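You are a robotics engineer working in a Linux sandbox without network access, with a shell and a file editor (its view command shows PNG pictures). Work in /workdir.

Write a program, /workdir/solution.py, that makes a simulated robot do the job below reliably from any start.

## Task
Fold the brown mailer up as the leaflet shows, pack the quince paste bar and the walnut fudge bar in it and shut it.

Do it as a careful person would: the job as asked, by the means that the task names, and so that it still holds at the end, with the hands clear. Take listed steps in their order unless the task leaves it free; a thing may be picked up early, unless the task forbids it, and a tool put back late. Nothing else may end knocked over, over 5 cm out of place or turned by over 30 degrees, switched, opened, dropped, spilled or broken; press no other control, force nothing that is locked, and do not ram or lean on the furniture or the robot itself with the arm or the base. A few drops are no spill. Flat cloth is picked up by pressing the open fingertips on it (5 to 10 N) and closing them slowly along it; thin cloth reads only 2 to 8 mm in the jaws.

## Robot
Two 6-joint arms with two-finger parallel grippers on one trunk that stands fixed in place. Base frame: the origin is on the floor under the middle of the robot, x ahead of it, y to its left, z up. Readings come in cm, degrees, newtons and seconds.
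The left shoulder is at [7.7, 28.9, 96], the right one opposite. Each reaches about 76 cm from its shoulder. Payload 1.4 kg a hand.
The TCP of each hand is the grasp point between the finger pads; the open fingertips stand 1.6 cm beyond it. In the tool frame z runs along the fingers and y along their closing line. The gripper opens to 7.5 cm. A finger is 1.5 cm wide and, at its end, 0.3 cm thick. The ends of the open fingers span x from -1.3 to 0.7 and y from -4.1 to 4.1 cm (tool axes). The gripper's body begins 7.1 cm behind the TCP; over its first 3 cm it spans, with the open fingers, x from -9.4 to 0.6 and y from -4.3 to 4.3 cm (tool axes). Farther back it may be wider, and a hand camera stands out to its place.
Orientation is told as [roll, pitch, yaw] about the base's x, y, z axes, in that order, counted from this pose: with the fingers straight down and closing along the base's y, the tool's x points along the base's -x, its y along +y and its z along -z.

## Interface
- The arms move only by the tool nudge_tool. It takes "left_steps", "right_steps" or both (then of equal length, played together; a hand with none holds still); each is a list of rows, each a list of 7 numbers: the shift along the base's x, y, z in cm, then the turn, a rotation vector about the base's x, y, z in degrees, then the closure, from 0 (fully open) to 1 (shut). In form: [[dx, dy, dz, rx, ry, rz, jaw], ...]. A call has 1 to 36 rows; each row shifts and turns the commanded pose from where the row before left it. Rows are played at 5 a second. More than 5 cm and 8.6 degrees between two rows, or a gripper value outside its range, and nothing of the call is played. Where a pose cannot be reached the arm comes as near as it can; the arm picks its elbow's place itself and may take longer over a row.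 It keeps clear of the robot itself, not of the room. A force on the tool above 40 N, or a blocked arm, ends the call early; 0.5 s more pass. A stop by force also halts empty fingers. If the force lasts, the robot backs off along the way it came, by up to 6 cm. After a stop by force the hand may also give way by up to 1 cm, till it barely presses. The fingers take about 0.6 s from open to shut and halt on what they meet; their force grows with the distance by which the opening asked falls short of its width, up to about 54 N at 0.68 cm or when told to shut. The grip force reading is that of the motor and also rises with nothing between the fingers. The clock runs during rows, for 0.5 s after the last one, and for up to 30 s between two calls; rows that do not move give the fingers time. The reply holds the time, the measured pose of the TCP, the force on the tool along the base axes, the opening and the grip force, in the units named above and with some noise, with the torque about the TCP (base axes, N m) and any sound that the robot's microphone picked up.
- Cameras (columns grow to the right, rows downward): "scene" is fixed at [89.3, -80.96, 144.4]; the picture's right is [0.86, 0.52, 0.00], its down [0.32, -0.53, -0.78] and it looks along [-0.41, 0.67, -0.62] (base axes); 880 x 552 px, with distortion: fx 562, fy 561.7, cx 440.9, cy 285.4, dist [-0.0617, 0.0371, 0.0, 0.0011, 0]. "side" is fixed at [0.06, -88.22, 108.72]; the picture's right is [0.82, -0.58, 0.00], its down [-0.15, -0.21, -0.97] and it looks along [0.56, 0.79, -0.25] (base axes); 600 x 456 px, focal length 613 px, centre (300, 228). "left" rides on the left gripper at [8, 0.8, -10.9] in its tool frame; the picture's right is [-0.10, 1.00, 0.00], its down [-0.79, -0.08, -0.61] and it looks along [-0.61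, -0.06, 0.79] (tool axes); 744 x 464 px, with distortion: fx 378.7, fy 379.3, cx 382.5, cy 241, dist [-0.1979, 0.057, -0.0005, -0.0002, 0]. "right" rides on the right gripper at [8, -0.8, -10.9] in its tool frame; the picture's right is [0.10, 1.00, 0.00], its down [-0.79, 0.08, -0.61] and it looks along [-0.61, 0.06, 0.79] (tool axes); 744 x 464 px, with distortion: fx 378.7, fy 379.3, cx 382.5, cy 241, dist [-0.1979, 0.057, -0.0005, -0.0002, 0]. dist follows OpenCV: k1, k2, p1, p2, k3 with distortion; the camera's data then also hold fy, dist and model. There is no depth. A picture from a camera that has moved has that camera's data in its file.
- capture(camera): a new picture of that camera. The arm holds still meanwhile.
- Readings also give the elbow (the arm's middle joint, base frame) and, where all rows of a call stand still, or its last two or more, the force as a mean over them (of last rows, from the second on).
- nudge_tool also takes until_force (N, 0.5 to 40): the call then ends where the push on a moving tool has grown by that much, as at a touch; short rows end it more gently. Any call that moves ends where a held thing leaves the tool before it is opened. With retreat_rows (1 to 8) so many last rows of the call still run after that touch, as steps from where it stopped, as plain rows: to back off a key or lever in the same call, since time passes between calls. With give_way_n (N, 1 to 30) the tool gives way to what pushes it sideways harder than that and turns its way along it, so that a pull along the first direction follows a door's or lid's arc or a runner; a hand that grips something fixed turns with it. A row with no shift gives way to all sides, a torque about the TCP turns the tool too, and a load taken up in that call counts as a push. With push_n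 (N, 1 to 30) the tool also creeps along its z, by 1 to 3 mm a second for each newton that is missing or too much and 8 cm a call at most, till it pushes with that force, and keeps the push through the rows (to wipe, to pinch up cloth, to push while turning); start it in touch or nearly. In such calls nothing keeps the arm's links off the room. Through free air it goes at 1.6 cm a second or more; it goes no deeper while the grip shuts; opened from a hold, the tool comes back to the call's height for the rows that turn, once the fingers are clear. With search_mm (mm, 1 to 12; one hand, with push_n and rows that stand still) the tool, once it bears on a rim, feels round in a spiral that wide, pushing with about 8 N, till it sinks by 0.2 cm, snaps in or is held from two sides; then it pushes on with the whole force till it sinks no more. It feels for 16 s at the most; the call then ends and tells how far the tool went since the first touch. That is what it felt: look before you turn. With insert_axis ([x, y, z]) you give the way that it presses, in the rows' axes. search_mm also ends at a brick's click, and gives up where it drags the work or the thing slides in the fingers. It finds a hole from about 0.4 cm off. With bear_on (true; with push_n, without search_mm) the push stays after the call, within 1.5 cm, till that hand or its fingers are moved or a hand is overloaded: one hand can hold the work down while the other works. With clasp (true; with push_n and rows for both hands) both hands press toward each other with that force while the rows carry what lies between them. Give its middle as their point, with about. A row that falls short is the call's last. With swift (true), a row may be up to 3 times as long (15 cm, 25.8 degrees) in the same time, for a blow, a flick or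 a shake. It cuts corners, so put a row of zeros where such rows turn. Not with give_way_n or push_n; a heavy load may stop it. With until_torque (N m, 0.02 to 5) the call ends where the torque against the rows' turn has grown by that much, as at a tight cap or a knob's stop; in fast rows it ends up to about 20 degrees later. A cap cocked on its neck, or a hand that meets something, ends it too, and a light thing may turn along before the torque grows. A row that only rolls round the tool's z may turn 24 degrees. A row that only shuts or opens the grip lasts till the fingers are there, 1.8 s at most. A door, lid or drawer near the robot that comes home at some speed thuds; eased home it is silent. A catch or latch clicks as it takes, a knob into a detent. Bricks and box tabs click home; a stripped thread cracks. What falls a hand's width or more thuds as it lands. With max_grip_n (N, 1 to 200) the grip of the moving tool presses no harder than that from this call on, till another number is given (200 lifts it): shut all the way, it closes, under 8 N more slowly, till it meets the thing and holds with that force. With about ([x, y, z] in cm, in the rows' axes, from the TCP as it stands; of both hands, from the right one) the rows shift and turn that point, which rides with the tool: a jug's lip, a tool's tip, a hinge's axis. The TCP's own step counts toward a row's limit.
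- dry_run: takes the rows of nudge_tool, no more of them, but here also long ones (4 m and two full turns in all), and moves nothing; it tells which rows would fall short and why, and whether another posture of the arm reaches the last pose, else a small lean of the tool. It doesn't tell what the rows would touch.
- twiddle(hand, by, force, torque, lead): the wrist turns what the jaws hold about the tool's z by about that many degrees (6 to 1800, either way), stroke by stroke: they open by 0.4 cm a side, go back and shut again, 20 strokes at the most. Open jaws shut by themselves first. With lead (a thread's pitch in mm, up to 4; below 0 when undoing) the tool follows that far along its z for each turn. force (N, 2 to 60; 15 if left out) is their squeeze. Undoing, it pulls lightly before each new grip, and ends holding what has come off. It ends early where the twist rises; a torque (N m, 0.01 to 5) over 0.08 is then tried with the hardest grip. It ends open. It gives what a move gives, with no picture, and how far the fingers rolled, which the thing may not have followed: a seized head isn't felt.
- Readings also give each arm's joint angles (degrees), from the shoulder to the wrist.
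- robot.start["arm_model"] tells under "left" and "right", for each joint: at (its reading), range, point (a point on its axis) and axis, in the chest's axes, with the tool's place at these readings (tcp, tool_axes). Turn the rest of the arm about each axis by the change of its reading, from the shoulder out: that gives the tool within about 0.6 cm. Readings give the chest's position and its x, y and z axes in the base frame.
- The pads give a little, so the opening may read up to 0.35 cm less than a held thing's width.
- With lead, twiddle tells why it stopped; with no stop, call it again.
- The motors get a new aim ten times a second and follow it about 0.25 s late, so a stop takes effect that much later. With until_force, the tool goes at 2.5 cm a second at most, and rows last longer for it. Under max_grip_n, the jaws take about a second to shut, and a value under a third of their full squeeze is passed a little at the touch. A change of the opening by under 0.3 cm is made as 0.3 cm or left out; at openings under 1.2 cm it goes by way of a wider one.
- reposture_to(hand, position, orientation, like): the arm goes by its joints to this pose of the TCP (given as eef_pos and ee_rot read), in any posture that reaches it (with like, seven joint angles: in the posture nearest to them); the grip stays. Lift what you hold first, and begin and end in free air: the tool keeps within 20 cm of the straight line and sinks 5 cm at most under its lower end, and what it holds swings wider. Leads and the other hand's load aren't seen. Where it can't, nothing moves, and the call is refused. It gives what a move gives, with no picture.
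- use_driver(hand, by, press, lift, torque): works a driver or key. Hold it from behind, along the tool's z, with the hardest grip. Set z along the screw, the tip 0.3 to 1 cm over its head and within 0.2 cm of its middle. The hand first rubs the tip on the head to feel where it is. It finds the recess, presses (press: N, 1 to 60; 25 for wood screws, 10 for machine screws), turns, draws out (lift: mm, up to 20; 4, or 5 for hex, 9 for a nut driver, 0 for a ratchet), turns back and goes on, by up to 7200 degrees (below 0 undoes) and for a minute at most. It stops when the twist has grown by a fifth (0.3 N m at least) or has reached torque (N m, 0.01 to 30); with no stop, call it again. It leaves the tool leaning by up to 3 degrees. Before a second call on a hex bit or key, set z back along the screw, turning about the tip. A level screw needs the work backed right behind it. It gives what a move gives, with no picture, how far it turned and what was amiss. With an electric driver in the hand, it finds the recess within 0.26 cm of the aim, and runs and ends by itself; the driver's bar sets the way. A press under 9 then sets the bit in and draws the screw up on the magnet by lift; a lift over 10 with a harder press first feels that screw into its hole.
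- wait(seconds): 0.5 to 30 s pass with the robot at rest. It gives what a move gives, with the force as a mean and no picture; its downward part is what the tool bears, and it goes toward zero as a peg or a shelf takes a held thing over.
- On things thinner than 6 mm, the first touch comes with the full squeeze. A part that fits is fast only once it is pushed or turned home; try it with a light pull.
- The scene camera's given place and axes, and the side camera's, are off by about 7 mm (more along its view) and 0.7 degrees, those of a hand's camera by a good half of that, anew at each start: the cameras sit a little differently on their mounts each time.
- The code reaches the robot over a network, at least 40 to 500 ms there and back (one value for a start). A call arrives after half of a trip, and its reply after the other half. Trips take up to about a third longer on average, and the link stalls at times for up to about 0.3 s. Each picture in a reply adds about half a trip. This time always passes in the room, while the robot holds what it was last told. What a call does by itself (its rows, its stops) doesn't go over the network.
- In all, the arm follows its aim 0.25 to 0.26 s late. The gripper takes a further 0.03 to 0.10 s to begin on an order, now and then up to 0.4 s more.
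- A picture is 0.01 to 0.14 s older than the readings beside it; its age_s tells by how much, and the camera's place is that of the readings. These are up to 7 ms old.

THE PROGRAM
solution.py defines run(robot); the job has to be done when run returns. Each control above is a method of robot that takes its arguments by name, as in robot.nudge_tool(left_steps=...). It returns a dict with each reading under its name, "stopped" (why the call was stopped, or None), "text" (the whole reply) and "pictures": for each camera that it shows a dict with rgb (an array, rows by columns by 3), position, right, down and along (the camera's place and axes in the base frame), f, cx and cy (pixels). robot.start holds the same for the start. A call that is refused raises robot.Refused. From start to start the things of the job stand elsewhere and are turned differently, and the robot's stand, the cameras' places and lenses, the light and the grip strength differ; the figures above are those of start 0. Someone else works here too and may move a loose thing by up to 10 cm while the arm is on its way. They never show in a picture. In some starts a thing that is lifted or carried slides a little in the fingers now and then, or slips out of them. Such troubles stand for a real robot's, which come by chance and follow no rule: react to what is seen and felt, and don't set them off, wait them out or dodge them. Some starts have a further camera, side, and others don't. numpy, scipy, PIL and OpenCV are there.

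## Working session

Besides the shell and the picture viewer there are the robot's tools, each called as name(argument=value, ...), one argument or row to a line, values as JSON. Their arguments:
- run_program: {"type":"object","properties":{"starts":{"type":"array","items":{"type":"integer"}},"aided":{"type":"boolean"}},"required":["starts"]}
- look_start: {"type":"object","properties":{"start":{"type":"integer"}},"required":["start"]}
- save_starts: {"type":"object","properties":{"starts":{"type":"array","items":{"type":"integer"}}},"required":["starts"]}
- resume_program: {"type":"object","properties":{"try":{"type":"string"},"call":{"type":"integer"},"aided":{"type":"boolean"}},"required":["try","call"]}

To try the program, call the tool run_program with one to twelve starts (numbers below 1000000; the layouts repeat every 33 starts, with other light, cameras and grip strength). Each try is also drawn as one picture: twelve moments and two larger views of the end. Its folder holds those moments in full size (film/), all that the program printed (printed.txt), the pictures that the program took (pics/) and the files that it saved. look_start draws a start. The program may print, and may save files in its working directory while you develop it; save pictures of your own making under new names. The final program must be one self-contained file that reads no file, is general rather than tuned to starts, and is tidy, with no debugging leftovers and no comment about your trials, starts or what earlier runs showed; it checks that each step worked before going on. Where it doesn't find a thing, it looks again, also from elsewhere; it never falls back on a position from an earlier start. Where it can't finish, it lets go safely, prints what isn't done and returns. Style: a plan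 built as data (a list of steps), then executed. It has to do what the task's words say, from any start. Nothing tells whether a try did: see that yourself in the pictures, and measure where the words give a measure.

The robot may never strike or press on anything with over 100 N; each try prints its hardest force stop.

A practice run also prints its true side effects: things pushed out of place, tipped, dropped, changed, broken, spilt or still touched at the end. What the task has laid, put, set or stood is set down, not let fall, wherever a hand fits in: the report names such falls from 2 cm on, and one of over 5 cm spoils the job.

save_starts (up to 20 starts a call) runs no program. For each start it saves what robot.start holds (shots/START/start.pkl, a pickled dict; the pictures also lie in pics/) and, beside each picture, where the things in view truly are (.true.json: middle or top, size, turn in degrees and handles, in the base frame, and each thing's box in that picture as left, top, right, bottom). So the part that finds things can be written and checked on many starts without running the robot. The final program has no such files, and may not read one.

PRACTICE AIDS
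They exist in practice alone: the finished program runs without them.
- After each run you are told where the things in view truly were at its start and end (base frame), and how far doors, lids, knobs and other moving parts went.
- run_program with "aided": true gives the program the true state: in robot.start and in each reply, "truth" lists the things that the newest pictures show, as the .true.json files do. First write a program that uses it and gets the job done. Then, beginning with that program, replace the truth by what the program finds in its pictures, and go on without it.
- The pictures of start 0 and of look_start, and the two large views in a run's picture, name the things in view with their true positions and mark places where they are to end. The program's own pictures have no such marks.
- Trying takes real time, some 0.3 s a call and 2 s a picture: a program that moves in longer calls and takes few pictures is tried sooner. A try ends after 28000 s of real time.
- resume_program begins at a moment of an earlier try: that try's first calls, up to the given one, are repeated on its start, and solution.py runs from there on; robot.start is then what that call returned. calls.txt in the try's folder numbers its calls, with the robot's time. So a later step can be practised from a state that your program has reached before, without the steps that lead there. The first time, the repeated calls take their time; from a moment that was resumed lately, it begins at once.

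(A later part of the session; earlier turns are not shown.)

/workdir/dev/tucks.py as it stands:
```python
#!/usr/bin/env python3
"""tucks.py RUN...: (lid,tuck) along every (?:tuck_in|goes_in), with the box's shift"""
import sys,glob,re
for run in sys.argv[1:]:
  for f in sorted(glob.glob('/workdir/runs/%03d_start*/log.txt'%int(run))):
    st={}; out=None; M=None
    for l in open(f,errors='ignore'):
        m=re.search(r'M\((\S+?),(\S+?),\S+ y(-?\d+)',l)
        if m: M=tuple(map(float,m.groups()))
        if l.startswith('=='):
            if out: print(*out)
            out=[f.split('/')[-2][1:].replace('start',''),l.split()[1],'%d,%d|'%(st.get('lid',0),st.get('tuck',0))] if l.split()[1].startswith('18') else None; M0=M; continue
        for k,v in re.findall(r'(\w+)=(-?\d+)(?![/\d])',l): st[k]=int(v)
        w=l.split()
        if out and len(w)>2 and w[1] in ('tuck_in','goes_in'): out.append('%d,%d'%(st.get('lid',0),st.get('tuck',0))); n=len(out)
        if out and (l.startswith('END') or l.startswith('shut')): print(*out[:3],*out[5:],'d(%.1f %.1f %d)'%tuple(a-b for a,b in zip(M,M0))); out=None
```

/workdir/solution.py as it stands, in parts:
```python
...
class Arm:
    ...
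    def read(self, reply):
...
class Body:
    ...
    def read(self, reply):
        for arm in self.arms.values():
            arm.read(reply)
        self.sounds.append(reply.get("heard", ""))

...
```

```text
lay the blank crosswise: the left hand has strayed from its way
The mailer is folded, packed and shut.
END 18.1 call 572 t1151 cpu40 pics 141 M(39.1,-0.2,74.1 y-94 t0) err(0.5 0.0 0.2) Ltop=90/93 Lin=90/86 Rtop=90/93 Rin=90/86
tries 3.2 3.3 7.2

start 179: the program ran to its end; ended at 1086 s after 568 calls; force stops 0; side effects: none; picture: runs/092_start179/film.png
truly, at the start (base frame, cm): brown mailer middle [53.7, 5.7, 74.1], turned 48.0 degrees; quince paste bar middle [46.3, 34.5, 74.9], turned -165.0 degrees; brown mailer inside top [53.4, 6.0, 74.3], turned 48.0 degrees; walnut fudge bar middle [45.4, -30.0, 74.8], turned 74.0 degrees; brown mailer left inner wall middle [40.9, -8.4, 74.1], turned to 0.0 degrees (shut 90.0, open 0.0); brown mailer left wall top middle [43.1, -6.0, 74.1], turned to 0.0 degrees (shut 90.0, open 0.0); brown mailer left outer wall middle [45.4, -3.5, 74.1], turned to -0.0 degrees (shut 90.0, open 0.0); brown mailer left back ear middle [39.6, 3.0, 74.1], turned to 0.0 degrees (shut 90.0, open 0.0); brown mailer left front ear middle [52.4, -8.5, 74.1], turned to -0.0 degrees (shut 90.0, open 0.0); brown mailer left lid wing middle [33.9, 9.6, 74.1], turned to 0.0 degrees (shut 90.0, open 0.0); brown mailer back wall middle [47.2, 11.6, 74.1], turned to -0.0 degrees (shut 90.0, open 0.0); brown mailer front wall middle [60.1, -0.1, 74.1], turned to 0.0 degrees (shut 90.0, open 0.0); brown mailer lid middle [40.9, 17.3, 74.1], turned to -0.0 degrees (shut 90.0, open 0.0); brown mailer tuck flap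 middle [34.9, 22.8, 74.1], turned to -0.0 degrees (shut 90.0, open 0.0); brown mailer right lid wing middle [47.9, 25.1, 74.1], turned to 0.0 degrees (shut 90.0, open 0.0)
truly, at the end (base frame, cm): brown mailer middle [40.3, 0.6, 74.1], turned -92.0 degrees; quince paste bar middle [40.9, 1.1, 75.2], turned 87.0 degrees; brown mailer inside top [40.7, 0.6, 74.3], turned -92.0 degrees; walnut fudge bar middle [40.1, 1.0, 77.0], turned 88.0 degrees; brown mailer right wall top middle [40.0, -8.4, 80.2], turned to 92.9 degrees (shut 90.0, open 0.0); brown mailer left wall top middle [40.7, 9.7, 80.2], turned to 93.1 degrees (shut 90.0, open 0.0); brown mailer right front ear middle [36.8, -8.2, 77.1], turned to 89.5 degrees (shut 90.0, open 0.0); brown mailer right outer wall middle [40.0, -8.7, 77.2], turned to 89.6 degrees (shut 90.0, open 0.0); brown mailer left front ear middle [37.5, 9.8, 77.1], turned to 89.5 degrees (shut 90.0, open 0.0); brown mailer right lid wing middle [40.1, -7.6, 77.8], turned to 89.0 degrees (shut 90.0, open 0.0); brown mailer right inner wall middle [40.0, -8.0, 77.2], turned to 86.4 degrees (shut 90.0, open 0.0); brown mailer left outer wall middle [40.7, 10.0, 77.2], turned to 89.6 degrees (shut 90.0, open 0.0); brown mailer left lid wing middle [40.8, 8.9, 77.8], turned to 89.0 degrees (shut 90.0, open 0.0); brown mailer left inner wall middle [40.7, 9.3, 77.2], turned to 86.3 degrees (shut 90.0, open 0.0); brown mailer right back ear middle [43.1, -8.5, 77.0], turned to 89.5 degrees (shut 90.0, open 0.0); brown mailer left back ear middle [43.8, 9.5, 77.0], turned to 89.5 degrees (shut 90.0, open 0.0)
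truly, parts that move: brown mailer left inner wall turns from 90 (shut) to 0 (open) degrees: 0 at the start, 0 to 107.1 on the way, 86.3 at the end; brown mailer left wall top turns from 90 (shut) to 0 (open) degrees: 0 at the start, -1.4 to 99.4 on the way, 93.1 at the end; brown mailer left outer wall turns from 90 (shut) to 0 (open) degrees: -0 at the start, -0.3 to 90.4 on the way, 89.6 at the end; brown mailer left back ear turns from 90 (shut) to 0 (open) degrees: 0 at the start, -47.8 to 154.1 on the way, 89.5 at the end; brown mailer left front ear turns from 90 (shut) to 0 (open) degrees: -0 at the start, -17.7 to 154.5 on the way, 89.5 at the end; brown mailer left lid wing turns from 90 (shut) to 0 (open) degrees: 0 at the start, 0 to 151 on the way, 89 at the end; brown mailer back wall turns from 90 (shut) to 0 (open) degrees: -0 at the start, -0 to 153.6 on the way, 90.9 at the end; brown mailer front wall turns from 90 (shut) to 0 (open) degrees: 0 at the start, 0 to 144.4 on the way, 89.3 at the end
lay the blank crosswise: the left hand has strayed from its way
pack the walnut fudge bar: the walnut fudge bar is not in the jaws
The mailer is folded, packed and shut.
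END 18.1 call 568 t1085 cpu39 pics 134 M(40.3,0.6,74.1 y-92 t0) err(0.0 -0.3 -0.8) Ltop=90/93 Lin=90/86 Rtop=90/93 Rin=90/86
tries 3.2 7.2 13.2
```

```bash
cd /workdir; cat src/*.py > solution.py; wc -l solution.py; awk 'length>120' src/*.py | head; python3 -c "import ast;ast.parse(open('solution.py').read())"; grep -n -i "open(\|truth\|debug\|imwrite\|save\|pickle\|start [0-9]\|trial\|earlier run" solution.py | head -20; python3 dev/tucks.py 92 | tail -30
```

```text
1940 solution.py
589:        trial, state, angles = copy(self), state.copy(), np.arange(-48, 150, 2.0)
590:        trial.state, trial.doubt = self.state.copy(), self.doubt.copy()
597:                trial.guess(crease, angles[best], 2.5)
599:        return trial
795:        saved = [(arm.aim, arm.goal, arm.lead) for arm in arms]
807:            for arm, state in zip(arms, saved):
92_164 18.1 13,51| 24,57 37,64 48,68 50,75 55,85 58,93 60,99 60,110 60,110 58,115 62,119 65,117 72,114 72,114 72,102 92,88 d(-0.2 0.2 1)
92_165 18.1 15,50| 26,54 36,62 46,66 49,74 53,82 56,96 56,101 56,107 58,112 58,112 58,119 60,122 68,118 71,116 71,102 92,88 d(-0.6 0.0 2)
92_168 18.1 13,51| 25,57 38,60 48,63 54,70 56,80 58,91 58,100 58,107 58,114 60,115 60,115 64,113 74,108 75,108 78,100 92,88 d(-0.3 -0.2 0)
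92_170 18.1 15,50| 26,55 39,60 49,63 54,73 57,77 59,89 59,98 59,110 59,110 59,110 65,114 67,114 74,110 76,110 77,100 92,88 d(-0.3 -0.1 -2)
92_171 18.1 13,52| 24,57 36,64 47,67 52,74 56,83 56,100 56,107 57,110 57,115 52,122 52,122 59,122 71,115 74,115 76,101 92,88 d(-0.7 0.1 1)
92_172 18.1 14,51| 26,56 38,61 47,66 51,71 56,79 58,91 58,95 58,104 58,108 58,108 62,115 67,115 72,109 74,109 77,100 92,88 d(-0.2 0.0 -2)
92_173 18.1 12,52| 25,59 38,65 48,69 53,74 56,86 58,96 58,102 58,104 58,115 58,115 60,119 65,119 73,116 75,116 78,99 92,88 d(-0.5 -0.2 -1)
92_174 18.1 14,50| 25,54 37,61 46,66 53,71 56,80 58,95 60,98 60,101 57,110 59,112 62,112 66,110 72,107 72,107 76,101 92,88 d(-0.4 0.3 3)
92_176 18.1 11,52| 24,56 37,63 47,67 50,74 55,84 58,92 58,98 58,101 58,112 58,112 62,114 67,112 73,109 73,109 75,101 92,88 d(-0.3 0.1 2)
92_177 18.1 14,50| 26,56 38,60 49,64 53,72 55,81 57,94 58,98 58,103 58,106 58,109 63,111 70,103 75,101 75,101 77,101 92,88 d(-0.2 -0.2 -1)
92_179 18.1 15,51| 26,57 39,60 50,63 55,73 55,84 58,97 58,104 60,108 60,114 60,114 62,119 66,119 71,114 74,114 76,101 92,88 d(-0.4 -0.3 -1)
92_196 18.1 16,50| 26,55 36,62 49,64 51,72 55,80 56,92 58,104 58,104 56,113 56,116 59,117 62,117 69,114 72,114 74,101 91,88 d(-0.3 0.2 1)
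```

```bash
cd /workdir; cat src/80_plan.py
```

```text
# ---------------------------------------------------------------- the plan

def folded(least, *creases):
    return lambda body: min(map(body.belief.angle, creases)) >= least


def noted(what):
    return lambda body: what in body.done


def placed(goal, leeway):
    return lambda body: (abs(gap_to(body, goal(body))) < leeway).all()


@dataclass
class Step:
    goal: str
    action: Callable
    check: Callable
    tries: int = 3
    needs: "Step" = None        # a step that is carried out again before each try, if its check no longer holds


IN_PLACE = Step("put the mailer back in its place", turn_by_front_wall, placed(lambda body: FACING, (2, 2.8, 6)))

PLAN = [
    Step("find the mailer", survey, noted("survey"), 2),
    *(Step(f"clear the {bar.name} out of the way", partial(clear_bar, bar=bar), partial(out_of_the_way, bar=bar), 5)
      for bar in (QUINCE, FUDGE)),
    Step("lay the blank crosswise", slide_blank, placed(crosswise, (1.8, 2.5, 7)), 10),
    Step("raise the front wall", raise_front_wall, folded(50, "front wall"), 4),
    Step("raise the back wall", raise_back_wall, folded(52, "back wall"), 4),
    Step("stand both walls upright", squeeze_walls, folded(78, "front wall", "back wall")),
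    Step("turn the mailer to face the robot", turn_by_front_wall, placed(lambda body: FACING, (1.5, 2.5, 5)), 5),
    *(Step(f"fold the {hand} ears in", partial(fold_ears, hand=hand),
           folded(EAR_FOLDED, f"{hand} front ear", f"{hand} back ear"), 3, IN_PLACE) for hand in HANDS),
    *(Step(f"fold and lock the {hand} side wall", partial(fold_side, hand=hand), noted(f"{hand} lock"), 4, IN_PLACE)
      for hand in reversed(HANDS)),
    *(Step(f"pack the {bar.name}", partial(pack_bar, bar=bar), noted(bar), 4, IN_PLACE) for bar in (QUINCE, FUDGE)),
    *(Step(f"fold the {hand} wing", partial(fold_wing, hand=hand), folded(82, f"{hand} wing"), 3, IN_PLACE)
      for hand in HANDS),
    Step("fold the tuck flap", crease_tuck, folded(38, "tuck flap"), 3, IN_PLACE),
    Step("tip the lid forward", crease_lid, folded(9, "lid")),
    Step("shut the lid", tuck_in, folded(78, "lid")),
]


def let_go(body):
    """Take the push off both hands, set down what they carry, open their jaws and draw them out."""
    for hand, arm in body.arms.items():
        free = Aim(arm.tip(), arm.true_pose()[:3, :3], arm.jaw)
        with suppress(Trouble, body.robot.Refused):
            body.move({hand: free}, rest=2)
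            if arm.jaw == 1 and arm.opening > 3:
                body.move({hand: free.moved((TABLE + 0.3 - free.point[2]) * UP)}, pace=0.5, until_force=6)
    for hand, arm in body.arms.items():
        free = Aim(arm.tip(), arm.true_pose()[:3, :3], 0.8 if arm.opening < 0.5 else 0)
        with suppress(Trouble, body.robot.Refused):
            body.move({hand: free}, rest=3)
            body.move({hand: withdrawn(free, 10)})


def carry_out(body, step):
    """Try a step, and stand back and look after each try, till its check holds."""
    for _ in range(step.tries):
        if step.check(body):
            break
        if step.needs:
            carry_out(body, step.needs)
        try:
            step.action(body)
        except (Trouble, body.robot.Refused) as trouble:
            print(f"{step.goal}: {trouble}")
            let_go(body)
        stand_back(body)
    return step.check(body)


def run(robot):
    body = Body(robot)
    for number, step in enumerate(PLAN):
        try:
            if carry_out(body, step):
                continue
        except (Trouble, robot.Refused) as trouble:
            print(f"{step.goal}: {trouble}")
            let_go(body)
        print("Not done:", "; ".join(step.goal for step in PLAN[number:]))
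        return
    print("The mailer is folded, packed and shut.")
```

```bash
cd /workdir; cp solution.py dev/clean_093.py; diff -r src dev/src_092 && echo same
```

```text
same
```

run_program(
  starts=[200,202,208,211,213,214,215,216,217,218,219,220],
)

```text
start 200: the program ran to its end; ended at 1244 s after 545 calls; force stops 0; side effects: none; picture: runs/093_start200/film.png
truly, at the start (base frame, cm): brown mailer middle [45.4, -0.4, 74.1], turned -101.0 degrees; quince paste bar middle [44.0, 29.9, 74.9], turned -59.0 degrees; brown mailer inside top [45.8, -0.5, 74.3], turned -101.0 degrees; walnut fudge bar middle [50.7, -35.7, 74.8], turned -159.0 degrees; neck gasket middle [42.6, -71.0, 74.3], turned -90.0 degrees; neck collar middle [42.6, -80.0, 74.4], turned -90.0 degrees; riser tube middle [62.6, -71.0, 83.6], turned -90.0 degrees; level sleeve middle [62.6, -65.0, 77.5], turned -90.0 degrees; draining block middle [62.6, -71.0, 75.9], turned -90.0 degrees; brown mailer right inner wall middle [41.7, -19.2, 74.1], turned to 0.0 degrees (shut 90.0, open 0.0); gas charger middle [62.6, -76.5, 77.8], turned -90.0 degrees; brown mailer left inner wall middle [49.1, 18.3, 74.1], turned to 0.0 degrees (shut 90.0, open 0.0); brown mailer left front ear middle [39.2, 12.5, 74.1], turned to -0.0 degrees (shut 90.0, open 0.0); brown mailer right wall top middle [42.3, -15.9, 74.1], turned to 0.0 degrees (shut 90.0, open 0.0)
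truly, at the end (base frame, cm): brown mailer middle [40.0, 0.2, 74.1], turned -88.0 degrees; quince paste bar middle [40.7, 0.8, 75.2], turned -89.0 degrees; brown mailer inside top [40.4, 0.3, 74.3], turned -88.0 degrees; walnut fudge bar middle [40.1, 0.3, 77.0], turned -88.0 degrees; brown mailer left wall top middle [39.7, 9.2, 80.2], turned to 92.9 degrees (shut 90.0, open 0.0); brown mailer right wall top middle [40.4, -8.8, 80.2], turned to 92.8 degrees (shut 90.0, open 0.0); brown mailer left front ear middle [36.5, 9.1, 77.1], turned to 89.5 degrees (shut 90.0, open 0.0); brown mailer right front ear middle [37.2, -8.9, 77.1], turned to 89.5 degrees (shut 90.0, open 0.0); brown mailer left outer wall middle [39.7, 9.6, 77.2], turned to 89.6 degrees (shut 90.0, open 0.0); brown mailer left lid wing middle [39.8, 8.5, 77.8], turned to 89.0 degrees (shut 90.0, open 0.0); brown mailer left inner wall middle [39.7, 8.9, 77.2], turned to 86.4 degrees (shut 90.0, open 0.0); brown mailer right outer wall middle [40.4, -9.1, 77.2], turned to 89.6 degrees (shut 90.0, open 0.0); brown mailer right lid wing middle [40.5, -8.0, 77.8], turned to 89.0 degrees (shut 90.0, open 0.0); brown mailer right inner wall middle [40.4, -8.4, 77.2], turned to 86.5 degrees (shut 90.0, open 0.0); brown mailer left back ear middle [42.8, 9.4, 77.0], turned to 89.5 degrees (shut 90.0, open 0.0); brown mailer right back ear middle [43.5, -8.6, 77.0], turned to 89.5 degrees (shut 90.0, open 0.0)
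truly, parts that move: brown mailer right inner wall turns from 90 (shut) to 0 (open) degrees: 0 at the start, 0 to 110.4 on the way, 86.5 at the end; brown mailer left inner wall turns from 90 (shut) to 0 (open) degrees: 0 at the start, -0.1 to 106.6 on the way, 86.4 at the end; brown mailer left front ear turns from 90 (shut) to 0 (open) degrees: -0 at the start, -26.3 to 159.1 on the way, 89.5 at the end; brown mailer right wall top turns from 90 (shut) to 0 (open) degrees: 0 at the start, -1.4 to 98.6 on the way, 92.8 at the end; brown mailer right front ear turns from 90 (shut) to 0 (open) degrees: -0 at the start, -26.3 to 157.6 on the way, 89.5 at the end; brown mailer right outer wall turns from 90 (shut) to 0 (open) degrees: -0 at the start, -2.1 to 90.4 on the way, 89.6 at the end; brown mailer left wall top turns from 90 (shut) to 0 (open) degrees: 0 at the start, -1.2 to 99.4 on the way, 92.9 at the end; brown mailer left outer wall turns from 90 (shut) to 0 (open) degrees: -0 at the start, -0.2 to 90.4 on the way, 89.6 at the end
The mailer is folded, packed and shut.

start 202: the program ran to its end; ended at 1214 s after 532 calls; force stops 0; side effects: none; picture: runs/093_start202/film.png
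truly, at the start (base frame, cm): brown mailer middle [38.8, 6.0, 74.1], turned -145.0 degrees; quince paste bar middle [48.5, 38.1, 74.9], turned -104.0 degrees; brown mailer inside top [39.1, 5.7, 74.3], turned -145.0 degrees; walnut fudge bar middle [42.2, -31.3, 74.8], turned 7.0 degrees; brown mailer right wall top middle [25.9, -2.9, 74.1], turned to 0.0 degrees (shut 90.0, open 0.0); brown mailer right inner wall middle [23.1, -4.8, 74.1], turned to 0.0 degrees (shut 90.0, open 0.0); brown mailer right outer wall middle [28.6, -1.0, 74.1], turned to -0.0 degrees (shut 90.0, open 0.0); brown mailer right back ear middle [34.3, -7.5, 74.1], turned to 0.0 degrees (shut 90.0, open 0.0); brown mailer right front ear middle [24.5, 6.6, 74.1], turned to -0.0 degrees (shut 90.0, open 0.0); brown mailer right lid wing middle [40.1, -14.1, 74.1], turned to 0.0 degrees (shut 90.0, open 0.0); brown mailer back wall middle [43.8, -1.1, 74.1], turned to -0.0 degrees (shut 90.0, open 0.0); brown mailer front wall middle [33.9, 13.2, 74.1], turned to 0.0 degrees (shut 90.0, open 0.0); brown mailer lid middle [48.7, -8.1, 74.1], turned to -0.0 degrees (shut 90.0, open 0.0); brown mailer tuck flap middle [53.3, -14.9, 74.1], turned to -0.0 degrees (shut 90.0, open 0.0); brown mailer left back ear middle [53.2, 5.5, 74.1], turned to 0.0 degrees (shut 90.0, open 0.0); brown mailer left outer wall middle [49.0, 13.1, 74.1], turned to -0.0 degrees (shut 90.0, open 0.0)
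truly, at the end (base frame, cm): brown mailer middle [39.0, 0.4, 74.1], turned -93.0 degrees; quince paste bar middle [39.5, 0.7, 75.2], turned 88.0 degrees; brown mailer inside top [39.4, 0.4, 74.3], turned -93.0 degrees; walnut fudge bar middle [39.1, 0.1, 77.0], turned 88.0 degrees; brown mailer right wall top middle [38.6, -8.6, 80.2], turned to 93.3 degrees (shut 90.0, open 0.0); brown mailer left wall top middle [39.4, 9.4, 80.2], turned to 93.0 degrees (shut 90.0, open 0.0); brown mailer right front ear middle [35.4, -8.5, 77.1], turned to 89.5 degrees (shut 90.0, open 0.0); brown mailer left front ear middle [36.3, 9.5, 77.1], turned to 89.5 degrees (shut 90.0, open 0.0); brown mailer right outer wall middle [38.6, -8.9, 77.2], turned to 89.6 degrees (shut 90.0, open 0.0); brown mailer right lid wing middle [38.7, -7.8, 77.8], turned to 89.0 degrees (shut 90.0, open 0.0); brown mailer right inner wall middle [38.6, -8.2, 77.2], turned to 86.0 degrees (shut 90.0, open 0.0); brown mailer left outer wall middle [39.4, 9.7, 77.2], turned to 89.6 degrees (shut 90.0, open 0.0); brown mailer left lid wing middle [39.5, 8.6, 77.8], turned to 89.4 degrees (shut 90.0, open 0.0); brown mailer left inner wall middle [39.4, 9.0, 77.2], turned to 86.3 degrees (shut 90.0, open 0.0); brown mailer right back ear middle [41.7, -8.7, 77.0], turned to 89.5 degrees (shut 90.0, open 0.0); brown mailer left back ear middle [42.5, 9.3, 77.0], turned to 89.5 degrees (shut 90.0, open 0.0)
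truly, parts that move: brown mailer right wall top turns from 90 (shut) to 0 (open) degrees: 0 at the start, -1.3 to 99.3 on the way, 93.3 at the end; brown mailer right inner wall turns from 90 (shut) to 0 (open) degrees: 0 at the start, 0 to 108.1 on the way, 86 at the end; brown mailer right outer wall turns from 90 (shut) to 0 (open) degrees: -0 at the start, -0 to 90.4 on the way, 89.6 at the end; brown mailer right back ear turns from 90 (shut) to 0 (open) degrees: 0 at the start, -49.4 to 150.6 on the way, 89.5 at the end; brown mailer right front ear turns from 90 (shut) to 0 (open) degrees: -0 at the start, -22.5 to 153.8 on the way, 89.5 at the end; brown mailer right lid wing turns from 90 (shut) to 0 (open) degrees: 0 at the start, 0 to 150.3 on the way, 89 at the end; brown mailer back wall turns from 90 (shut) to 0 (open) degrees: -0 at the start, -0 to 154 on the way, 91 at the end; brown mailer front wall turns from 90 (shut) to 0 (open) degrees: 0 at the start, 0 to 146.3 on the way, 89.3 at the end
The mailer is folded, packed and shut.

start 208: the program ran to its end; ended at 1130 s after 579 calls; force stops 0; side effects: none; picture: runs/093_start208/film.png
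truly, at the start (base frame, cm): brown mailer middle [40.8, 0.0, 74.1], turned -73.0 degrees; quince paste bar middle [38.3, 33.8, 74.9], turned 62.0 degrees; brown mailer inside top [41.2, 0.1, 74.3], turned -73.0 degrees; walnut fudge bar middle [66.5, -21.2, 74.8], turned -69.0 degrees; brown mailer left inner wall middle [35.1, 18.2, 74.1], turned to 0.0 degrees (shut 90.0, open 0.0); brown mailer left wall top middle [36.1, 15.1, 74.1], turned to 0.0 degrees (shut 90.0, open 0.0); brown mailer left outer wall middle [37.1, 11.8, 74.1], turned to -0.0 degrees (shut 90.0, open 0.0); brown mailer left back ear middle [45.5, 13.5, 74.1], turned to 0.0 degrees (shut 90.0, open 0.0); brown mailer left front ear middle [29.2, 8.4, 74.1], turned to -0.0 degrees (shut 90.0, open 0.0); brown mailer left lid wing middle [54.2, 15.2, 74.1], turned to 0.0 degrees (shut 90.0, open 0.0); brown mailer back wall middle [49.1, 2.6, 74.1], turned to -0.0 degrees (shut 90.0, open 0.0); brown mailer front wall middle [32.5, -2.6, 74.1], turned to 0.0 degrees (shut 90.0, open 0.0); neck gasket middle [37.6, -66.0, 74.3], turned -90.0 degrees; brown mailer lid middle [57.2, 5.2, 74.1], turned to -0.0 degrees (shut 90.0, open 0.0); riser tube middle [57.6, -66.0, 83.6], turned -90.0 degrees; brown mailer tuck flap middle [65.0, 7.6, 74.1], turned to -0.0 degrees (shut 90.0, open 0.0)
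truly, at the end (base frame, cm): brown mailer middle [38.4, -0.1, 74.1], turned -89.0 degrees; quince paste bar middle [39.1, 0.4, 75.2], turned -91.0 degrees; brown mailer inside top [38.8, -0.1, 74.3], turned -89.0 degrees; walnut fudge bar middle [38.4, -0.5, 77.0], turned 90.0 degrees; brown mailer left wall top middle [38.3, 8.9, 80.2], turned to 93.6 degrees (shut 90.0, open 0.0); brown mailer right wall top middle [38.5, -9.1, 80.2], turned to 93.1 degrees (shut 90.0, open 0.0); brown mailer left front ear middle [35.1, 8.9, 77.1], turned to 89.5 degrees (shut 90.0, open 0.0); brown mailer left outer wall middle [38.3, 9.3, 77.2], turned to 89.6 degrees (shut 90.0, open 0.0); brown mailer left lid wing middle [38.4, 8.1, 77.8], turned to 90.3 degrees (shut 90.0, open 0.0); brown mailer right front ear middle [35.3, -9.1, 77.1], turned to 89.5 degrees (shut 90.0, open 0.0); brown mailer left inner wall middle [38.3, 8.5, 77.2], turned to 85.7 degrees (shut 90.0, open 0.0); brown mailer right outer wall middle [38.5, -9.4, 77.2], turned to 89.6 degrees (shut 90.0, open 0.0); brown mailer right lid wing middle [38.6, -8.3, 77.8], turned to 89.0 degrees (shut 90.0, open 0.0); brown mailer right inner wall middle [38.5, -8.7, 77.2], turned to 86.3 degrees (shut 90.0, open 0.0); brown mailer left back ear middle [41.4, 9.0, 77.0], turned to 89.5 degrees (shut 90.0, open 0.0); brown mailer right back ear middle [41.6, -9.1, 77.0], turned to 89.5 degrees (shut 90.0, open 0.0)
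truly, parts that move: brown mailer left inner wall turns from 90 (shut) to 0 (open) degrees: 0 at the start, 0 to 107 on the way, 85.7 at the end; brown mailer left wall top turns from 90 (shut) to 0 (open) degrees: 0 at the start, 0 to 98.9 on the way, 93.6 at the end; brown mailer left outer wall turns from 90 (shut) to 0 (open) degrees: -0 at the start, -0.1 to 90.4 on the way, 89.6 at the end; brown mailer left back ear turns from 90 (shut) to 0 (open) degrees: 0 at the start, -44.1 to 150.1 on the way, 89.5 at the end; brown mailer left front ear turns from 90 (shut) to 0 (open) degrees: -0 at the start, -13 to 153.3 on the way, 89.5 at the end; brown mailer left lid wing turns from 90 (shut) to 0 (open) degrees: 0 at the start, -1.5 to 153.4 on the way, 90.3 at the end; brown mailer back wall turns from 90 (shut) to 0 (open) degrees: -0 at the start, -0 to 152.5 on the way, 90.9 at the end; brown mailer front wall turns from 90 (shut) to 0 (open) degrees: 0 at the start, 0 to 142.6 on the way, 89.3 at the end
clear the walnut fudge bar out of the way: the walnut fudge bar had to be drawn nearer first
lay the blank crosswise: the right hand has strayed from its way
lay the blank crosswise: the right hand has strayed from its way
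The mailer is folded, packed and shut.

start 211: the program ran to its end; ended at 1096 s after 559 calls; force stops 0; side effects: none; picture: runs/093_start211/film.png
truly, at the start (base frame, cm): brown mailer middle [31.6, -9.7, 74.1], turned -90.0 degrees; quince paste bar middle [41.9, 22.3, 74.9], turned 25.0 degrees; brown mailer inside top [32.0, -9.7, 74.3], turned -90.0 degrees; walnut fudge bar middle [41.9, -42.3, 74.8], turned -134.0 degrees; brown mailer left front ear middle [23.0, 1.8, 74.1], turned to -0.0 degrees (shut 90.0, open 0.0); brown mailer right inner wall middle [31.6, -28.8, 74.1], turned to 0.0 degrees (shut 90.0, open 0.0); brown mailer left outer wall middle [31.5, 2.7, 74.1], turned to -0.0 degrees (shut 90.0, open 0.0); brown mailer left wall top middle [31.5, 6.1, 74.1], turned to 0.0 degrees (shut 90.0, open 0.0); brown mailer right wall top middle [31.6, -25.5, 74.1], turned to 0.0 degrees (shut 90.0, open 0.0); brown mailer left inner wall middle [31.5, 9.4, 74.1], turned to 0.0 degrees (shut 90.0, open 0.0); brown mailer right outer wall middle [31.6, -22.1, 74.1], turned to -0.0 degrees (shut 90.0, open 0.0); brown mailer right back ear middle [40.1, -21.2, 74.1], turned to 0.0 degrees (shut 90.0, open 0.0); brown mailer front wall middle [22.9, -9.7, 74.1], turned to 0.0 degrees (shut 90.0, open 0.0); brown mailer left back ear middle [40.1, 1.8, 74.1], turned to 0.0 degrees (shut 90.0, open 0.0); brown mailer right front ear middle [23.0, -21.2, 74.1], turned to -0.0 degrees (shut 90.0, open 0.0); brown mailer back wall middle [40.3, -9.7, 74.1], turned to -0.0 degrees (shut 90.0, open 0.0)
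truly, at the end (base frame, cm): brown mailer middle [39.3, -0.4, 74.1], turned -87.0 degrees; quince paste bar middle [40.0, -0.2, 75.2], turned -88.0 degrees; brown mailer inside top [39.7, -0.3, 74.3], turned -87.0 degrees; walnut fudge bar middle [39.1, -0.5, 77.0], turned -87.0 degrees; brown mailer left wall top middle [38.8, 8.6, 80.2], turned to 92.9 degrees (shut 90.0, open 0.0); brown mailer right wall top middle [39.8, -9.4, 80.2], turned to 92.8 degrees (shut 90.0, open 0.0); brown mailer left front ear middle [35.7, 8.4, 77.1], turned to 89.5 degrees (shut 90.0, open 0.0); brown mailer right front ear middle [36.7, -9.5, 77.1], turned to 89.5 degrees (shut 90.0, open 0.0); brown mailer left outer wall middle [38.8, 9.0, 77.2], turned to 89.6 degrees (shut 90.0, open 0.0); brown mailer left lid wing middle [39.0, 7.9, 77.8], turned to 89.0 degrees (shut 90.0, open 0.0); brown mailer left inner wall middle [38.9, 8.3, 77.2], turned to 86.4 degrees (shut 90.0, open 0.0); brown mailer right outer wall middle [39.9, -9.7, 77.2], turned to 89.6 degrees (shut 90.0, open 0.0); brown mailer right lid wing middle [39.9, -8.6, 77.8], turned to 89.0 degrees (shut 90.0, open 0.0); brown mailer right inner wall middle [39.8, -9.0, 77.2], turned to 86.6 degrees (shut 90.0, open 0.0); brown mailer left back ear middle [41.9, 8.8, 77.0], turned to 89.5 degrees (shut 90.0, open 0.0); brown mailer right back ear middle [42.9, -9.2, 77.0], turned to 89.5 degrees (shut 90.0, open 0.0)
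truly, parts that move: brown mailer left front ear turns from 90 (shut) to 0 (open) degrees: -0 at the start, -28.2 to 153.7 on the way, 89.5 at the end; brown mailer right inner wall turns from 90 (shut) to 0 (open) degrees: 0 at the start, 0 to 110.3 on the way, 86.6 at the end; brown mailer left outer wall turns from 90 (shut) to 0 (open) degrees: -0 at the start, -0.3 to 90.4 on the way, 89.6 at the end; brown mailer left wall top turns from 90 (shut) to 0 (open) degrees: 0 at the start, -1.2 to 99.4 on the way, 92.9 at the end; brown mailer right wall top turns from 90 (shut) to 0 (open) degrees: 0 at the start, 0 to 94.1 on the way, 92.8 at the end; brown mailer left inner wall turns from 90 (shut) to 0 (open) degrees: 0 at the start, 0 to 106.9 on the way, 86.4 at the end; brown mailer right outer wall turns from 90 (shut) to 0 (open) degrees: -0 at the start, -0 to 90.4 on the way, 89.6 at the end; brown mailer right back ear turns from 90 (shut) to 0 (open) degrees: 0 at the start, -21.4 to 147.3 on the way, 89.5 at the end
pack the walnut fudge bar: the walnut fudge bar is not in the jaws
The mailer is folded, packed and shut.

start 213: the program ran to its end; ended at 1037 s after 518 calls; force stops 0; side effects: none; picture: runs/093_start213/film.png
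truly, at the start (base frame, cm): brown mailer middle [35.8, -0.2, 74.1], turned -100.0 degrees; quince paste bar middle [37.5, 28.1, 74.9], turned 172.0 degrees; brown mailer inside top [36.2, -0.3, 74.3], turned -100.0 degrees; walnut fudge bar middle [40.2, -38.2, 74.8], turned 62.0 degrees; brown mailer left front ear middle [29.5, 12.6, 74.1], turned to -0.0 degrees (shut 90.0, open 0.0); brown mailer left outer wall middle [38.1, 12.0, 74.1], turned to -0.0 degrees (shut 90.0, open 0.0); brown mailer left wall top middle [38.7, 15.3, 74.1], turned to 0.0 degrees (shut 90.0, open 0.0); brown mailer left inner wall middle [39.3, 18.6, 74.1], turned to 0.0 degrees (shut 90.0, open 0.0); brown mailer front wall middle [27.3, 1.3, 74.1], turned to 0.0 degrees (shut 90.0, open 0.0); brown mailer left back ear middle [46.3, 9.5, 74.1], turned to 0.0 degrees (shut 90.0, open 0.0); brown mailer back wall middle [44.4, -1.8, 74.1], turned to -0.0 degrees (shut 90.0, open 0.0); brown mailer right inner wall middle [32.3, -19.0, 74.1], turned to 0.0 degrees (shut 90.0, open 0.0); brown mailer right wall top middle [32.9, -15.8, 74.1], turned to 0.0 degrees (shut 90.0, open 0.0); brown mailer right outer wall middle [33.6, -12.4, 74.1], turned to -0.0 degrees (shut 90.0, open 0.0); brown mailer right front ear middle [25.3, -10.0, 74.1], turned to -0.0 degrees (shut 90.0, open 0.0); brown mailer right back ear middle [42.1, -13.1, 74.1], turned to 0.0 degrees (shut 90.0, open 0.0)
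truly, at the end (base frame, cm): brown mailer middle [39.1, -0.5, 74.1], turned -93.0 degrees; quince paste bar middle [40.0, -0.3, 75.2], turned 87.0 degrees; brown mailer inside top [39.5, -0.5, 74.3], turned -93.0 degrees; walnut fudge bar middle [39.1, -0.4, 77.0], turned 89.0 degrees; brown mailer right wall top middle [38.6, -9.5, 80.2], turned to 92.9 degrees (shut 90.0, open 0.0); brown mailer left wall top middle [39.6, 8.5, 80.2], turned to 93.1 degrees (shut 90.0, open 0.0); brown mailer right front ear middle [35.5, -9.3, 77.1], turned to 89.5 degrees (shut 90.0, open 0.0); brown mailer left front ear middle [36.4, 8.7, 77.1], turned to 89.5 degrees (shut 90.0, open 0.0); brown mailer right outer wall middle [38.6, -9.8, 77.2], turned to 89.6 degrees (shut 90.0, open 0.0); brown mailer right lid wing middle [38.8, -8.7, 77.8], turned to 89.0 degrees (shut 90.0, open 0.0); brown mailer right inner wall middle [38.7, -9.1, 77.2], turned to 86.4 degrees (shut 90.0, open 0.0); brown mailer left outer wall middle [39.6, 8.9, 77.2], turned to 89.6 degrees (shut 90.0, open 0.0); brown mailer left lid wing middle [39.6, 7.7, 77.8], turned to 89.0 degrees (shut 90.0, open 0.0); brown mailer left inner wall middle [39.5, 8.1, 77.2], turned to 86.2 degrees (shut 90.0, open 0.0); brown mailer right back ear middle [41.7, -9.6, 77.0], turned to 89.5 degrees (shut 90.0, open 0.0); brown mailer left back ear middle [42.6, 8.4, 77.0], turned to 89.5 degrees (shut 90.0, open 0.0)
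truly, parts that move: brown mailer left front ear turns from 90 (shut) to 0 (open) degrees: -0 at the start, -10.1 to 159.5 on the way, 89.5 at the end; brown mailer left outer wall turns from 90 (shut) to 0 (open) degrees: -0 at the start, -0 to 90.4 on the way, 89.6 at the end; brown mailer left wall top turns from 90 (shut) to 0 (open) degrees: 0 at the start, -1.5 to 99.1 on the way, 93.1 at the end; brown mailer left inner wall turns from 90 (shut) to 0 (open) degrees: 0 at the start, -0.1 to 106.8 on the way, 86.2 at the end; brown mailer front wall turns from 90 (shut) to 0 (open) degrees: 0 at the start, 0 to 141.3 on the way, 89.3 at the end; brown mailer left back ear turns from 90 (shut) to 0 (open) degrees: 0 at the start, -49.4 to 149.6 on the way, 89.5 at the end; brown mailer back wall turns from 90 (shut) to 0 (open) degrees: -0 at the start, -0 to 153.5 on the way, 90.9 at the end; brown mailer right inner wall turns from 90 (shut) to 0 (open) degrees: 0 at the start, 0 to 110.4 on the way, 86.4 at the end
The mailer is folded, packed and shut.

start 214: the program ran to its end; ended at 1083 s after 530 calls; force stops 0; side effects: none; picture: runs/093_start214/film.png
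truly, at the start (base frame, cm): brown mailer middle [36.1, 1.1, 74.1], turned -87.0 degrees; quince paste bar middle [44.4, 39.8, 74.9], turned -162.0 degrees; brown mailer inside top [36.5, 1.2, 74.3], turned -87.0 degrees; walnut fudge bar middle [49.6, -37.0, 74.8], turned 20.0 degrees; brown mailer left wall top middle [35.2, 16.9, 74.1], turned to 0.0 degrees (shut 90.0, open 0.0); brown mailer left outer wall middle [35.4, 13.5, 74.1], turned to -0.0 degrees (shut 90.0, open 0.0); brown mailer right front ear middle [28.2, -10.9, 74.1], turned to -0.0 degrees (shut 90.0, open 0.0); brown mailer left inner wall middle [35.0, 20.2, 74.1], turned to 0.0 degrees (shut 90.0, open 0.0); brown mailer right outer wall middle [36.8, -11.2, 74.1], turned to -0.0 degrees (shut 90.0, open 0.0); brown mailer right wall top middle [37.1, -14.6, 74.1], turned to 0.0 degrees (shut 90.0, open 0.0); brown mailer left back ear middle [44.0, 13.1, 74.1], turned to 0.0 degrees (shut 90.0, open 0.0); brown mailer right inner wall middle [37.3, -17.9, 74.1], turned to 0.0 degrees (shut 90.0, open 0.0); brown mailer left front ear middle [26.9, 12.1, 74.1], turned to -0.0 degrees (shut 90.0, open 0.0); brown mailer front wall middle [27.4, 0.6, 74.1], turned to 0.0 degrees (shut 90.0, open 0.0); brown mailer right back ear middle [45.3, -9.8, 74.1], turned to 0.0 degrees (shut 90.0, open 0.0); brown mailer back wall middle [44.8, 1.7, 74.1], turned to -0.0 degrees (shut 90.0, open 0.0)
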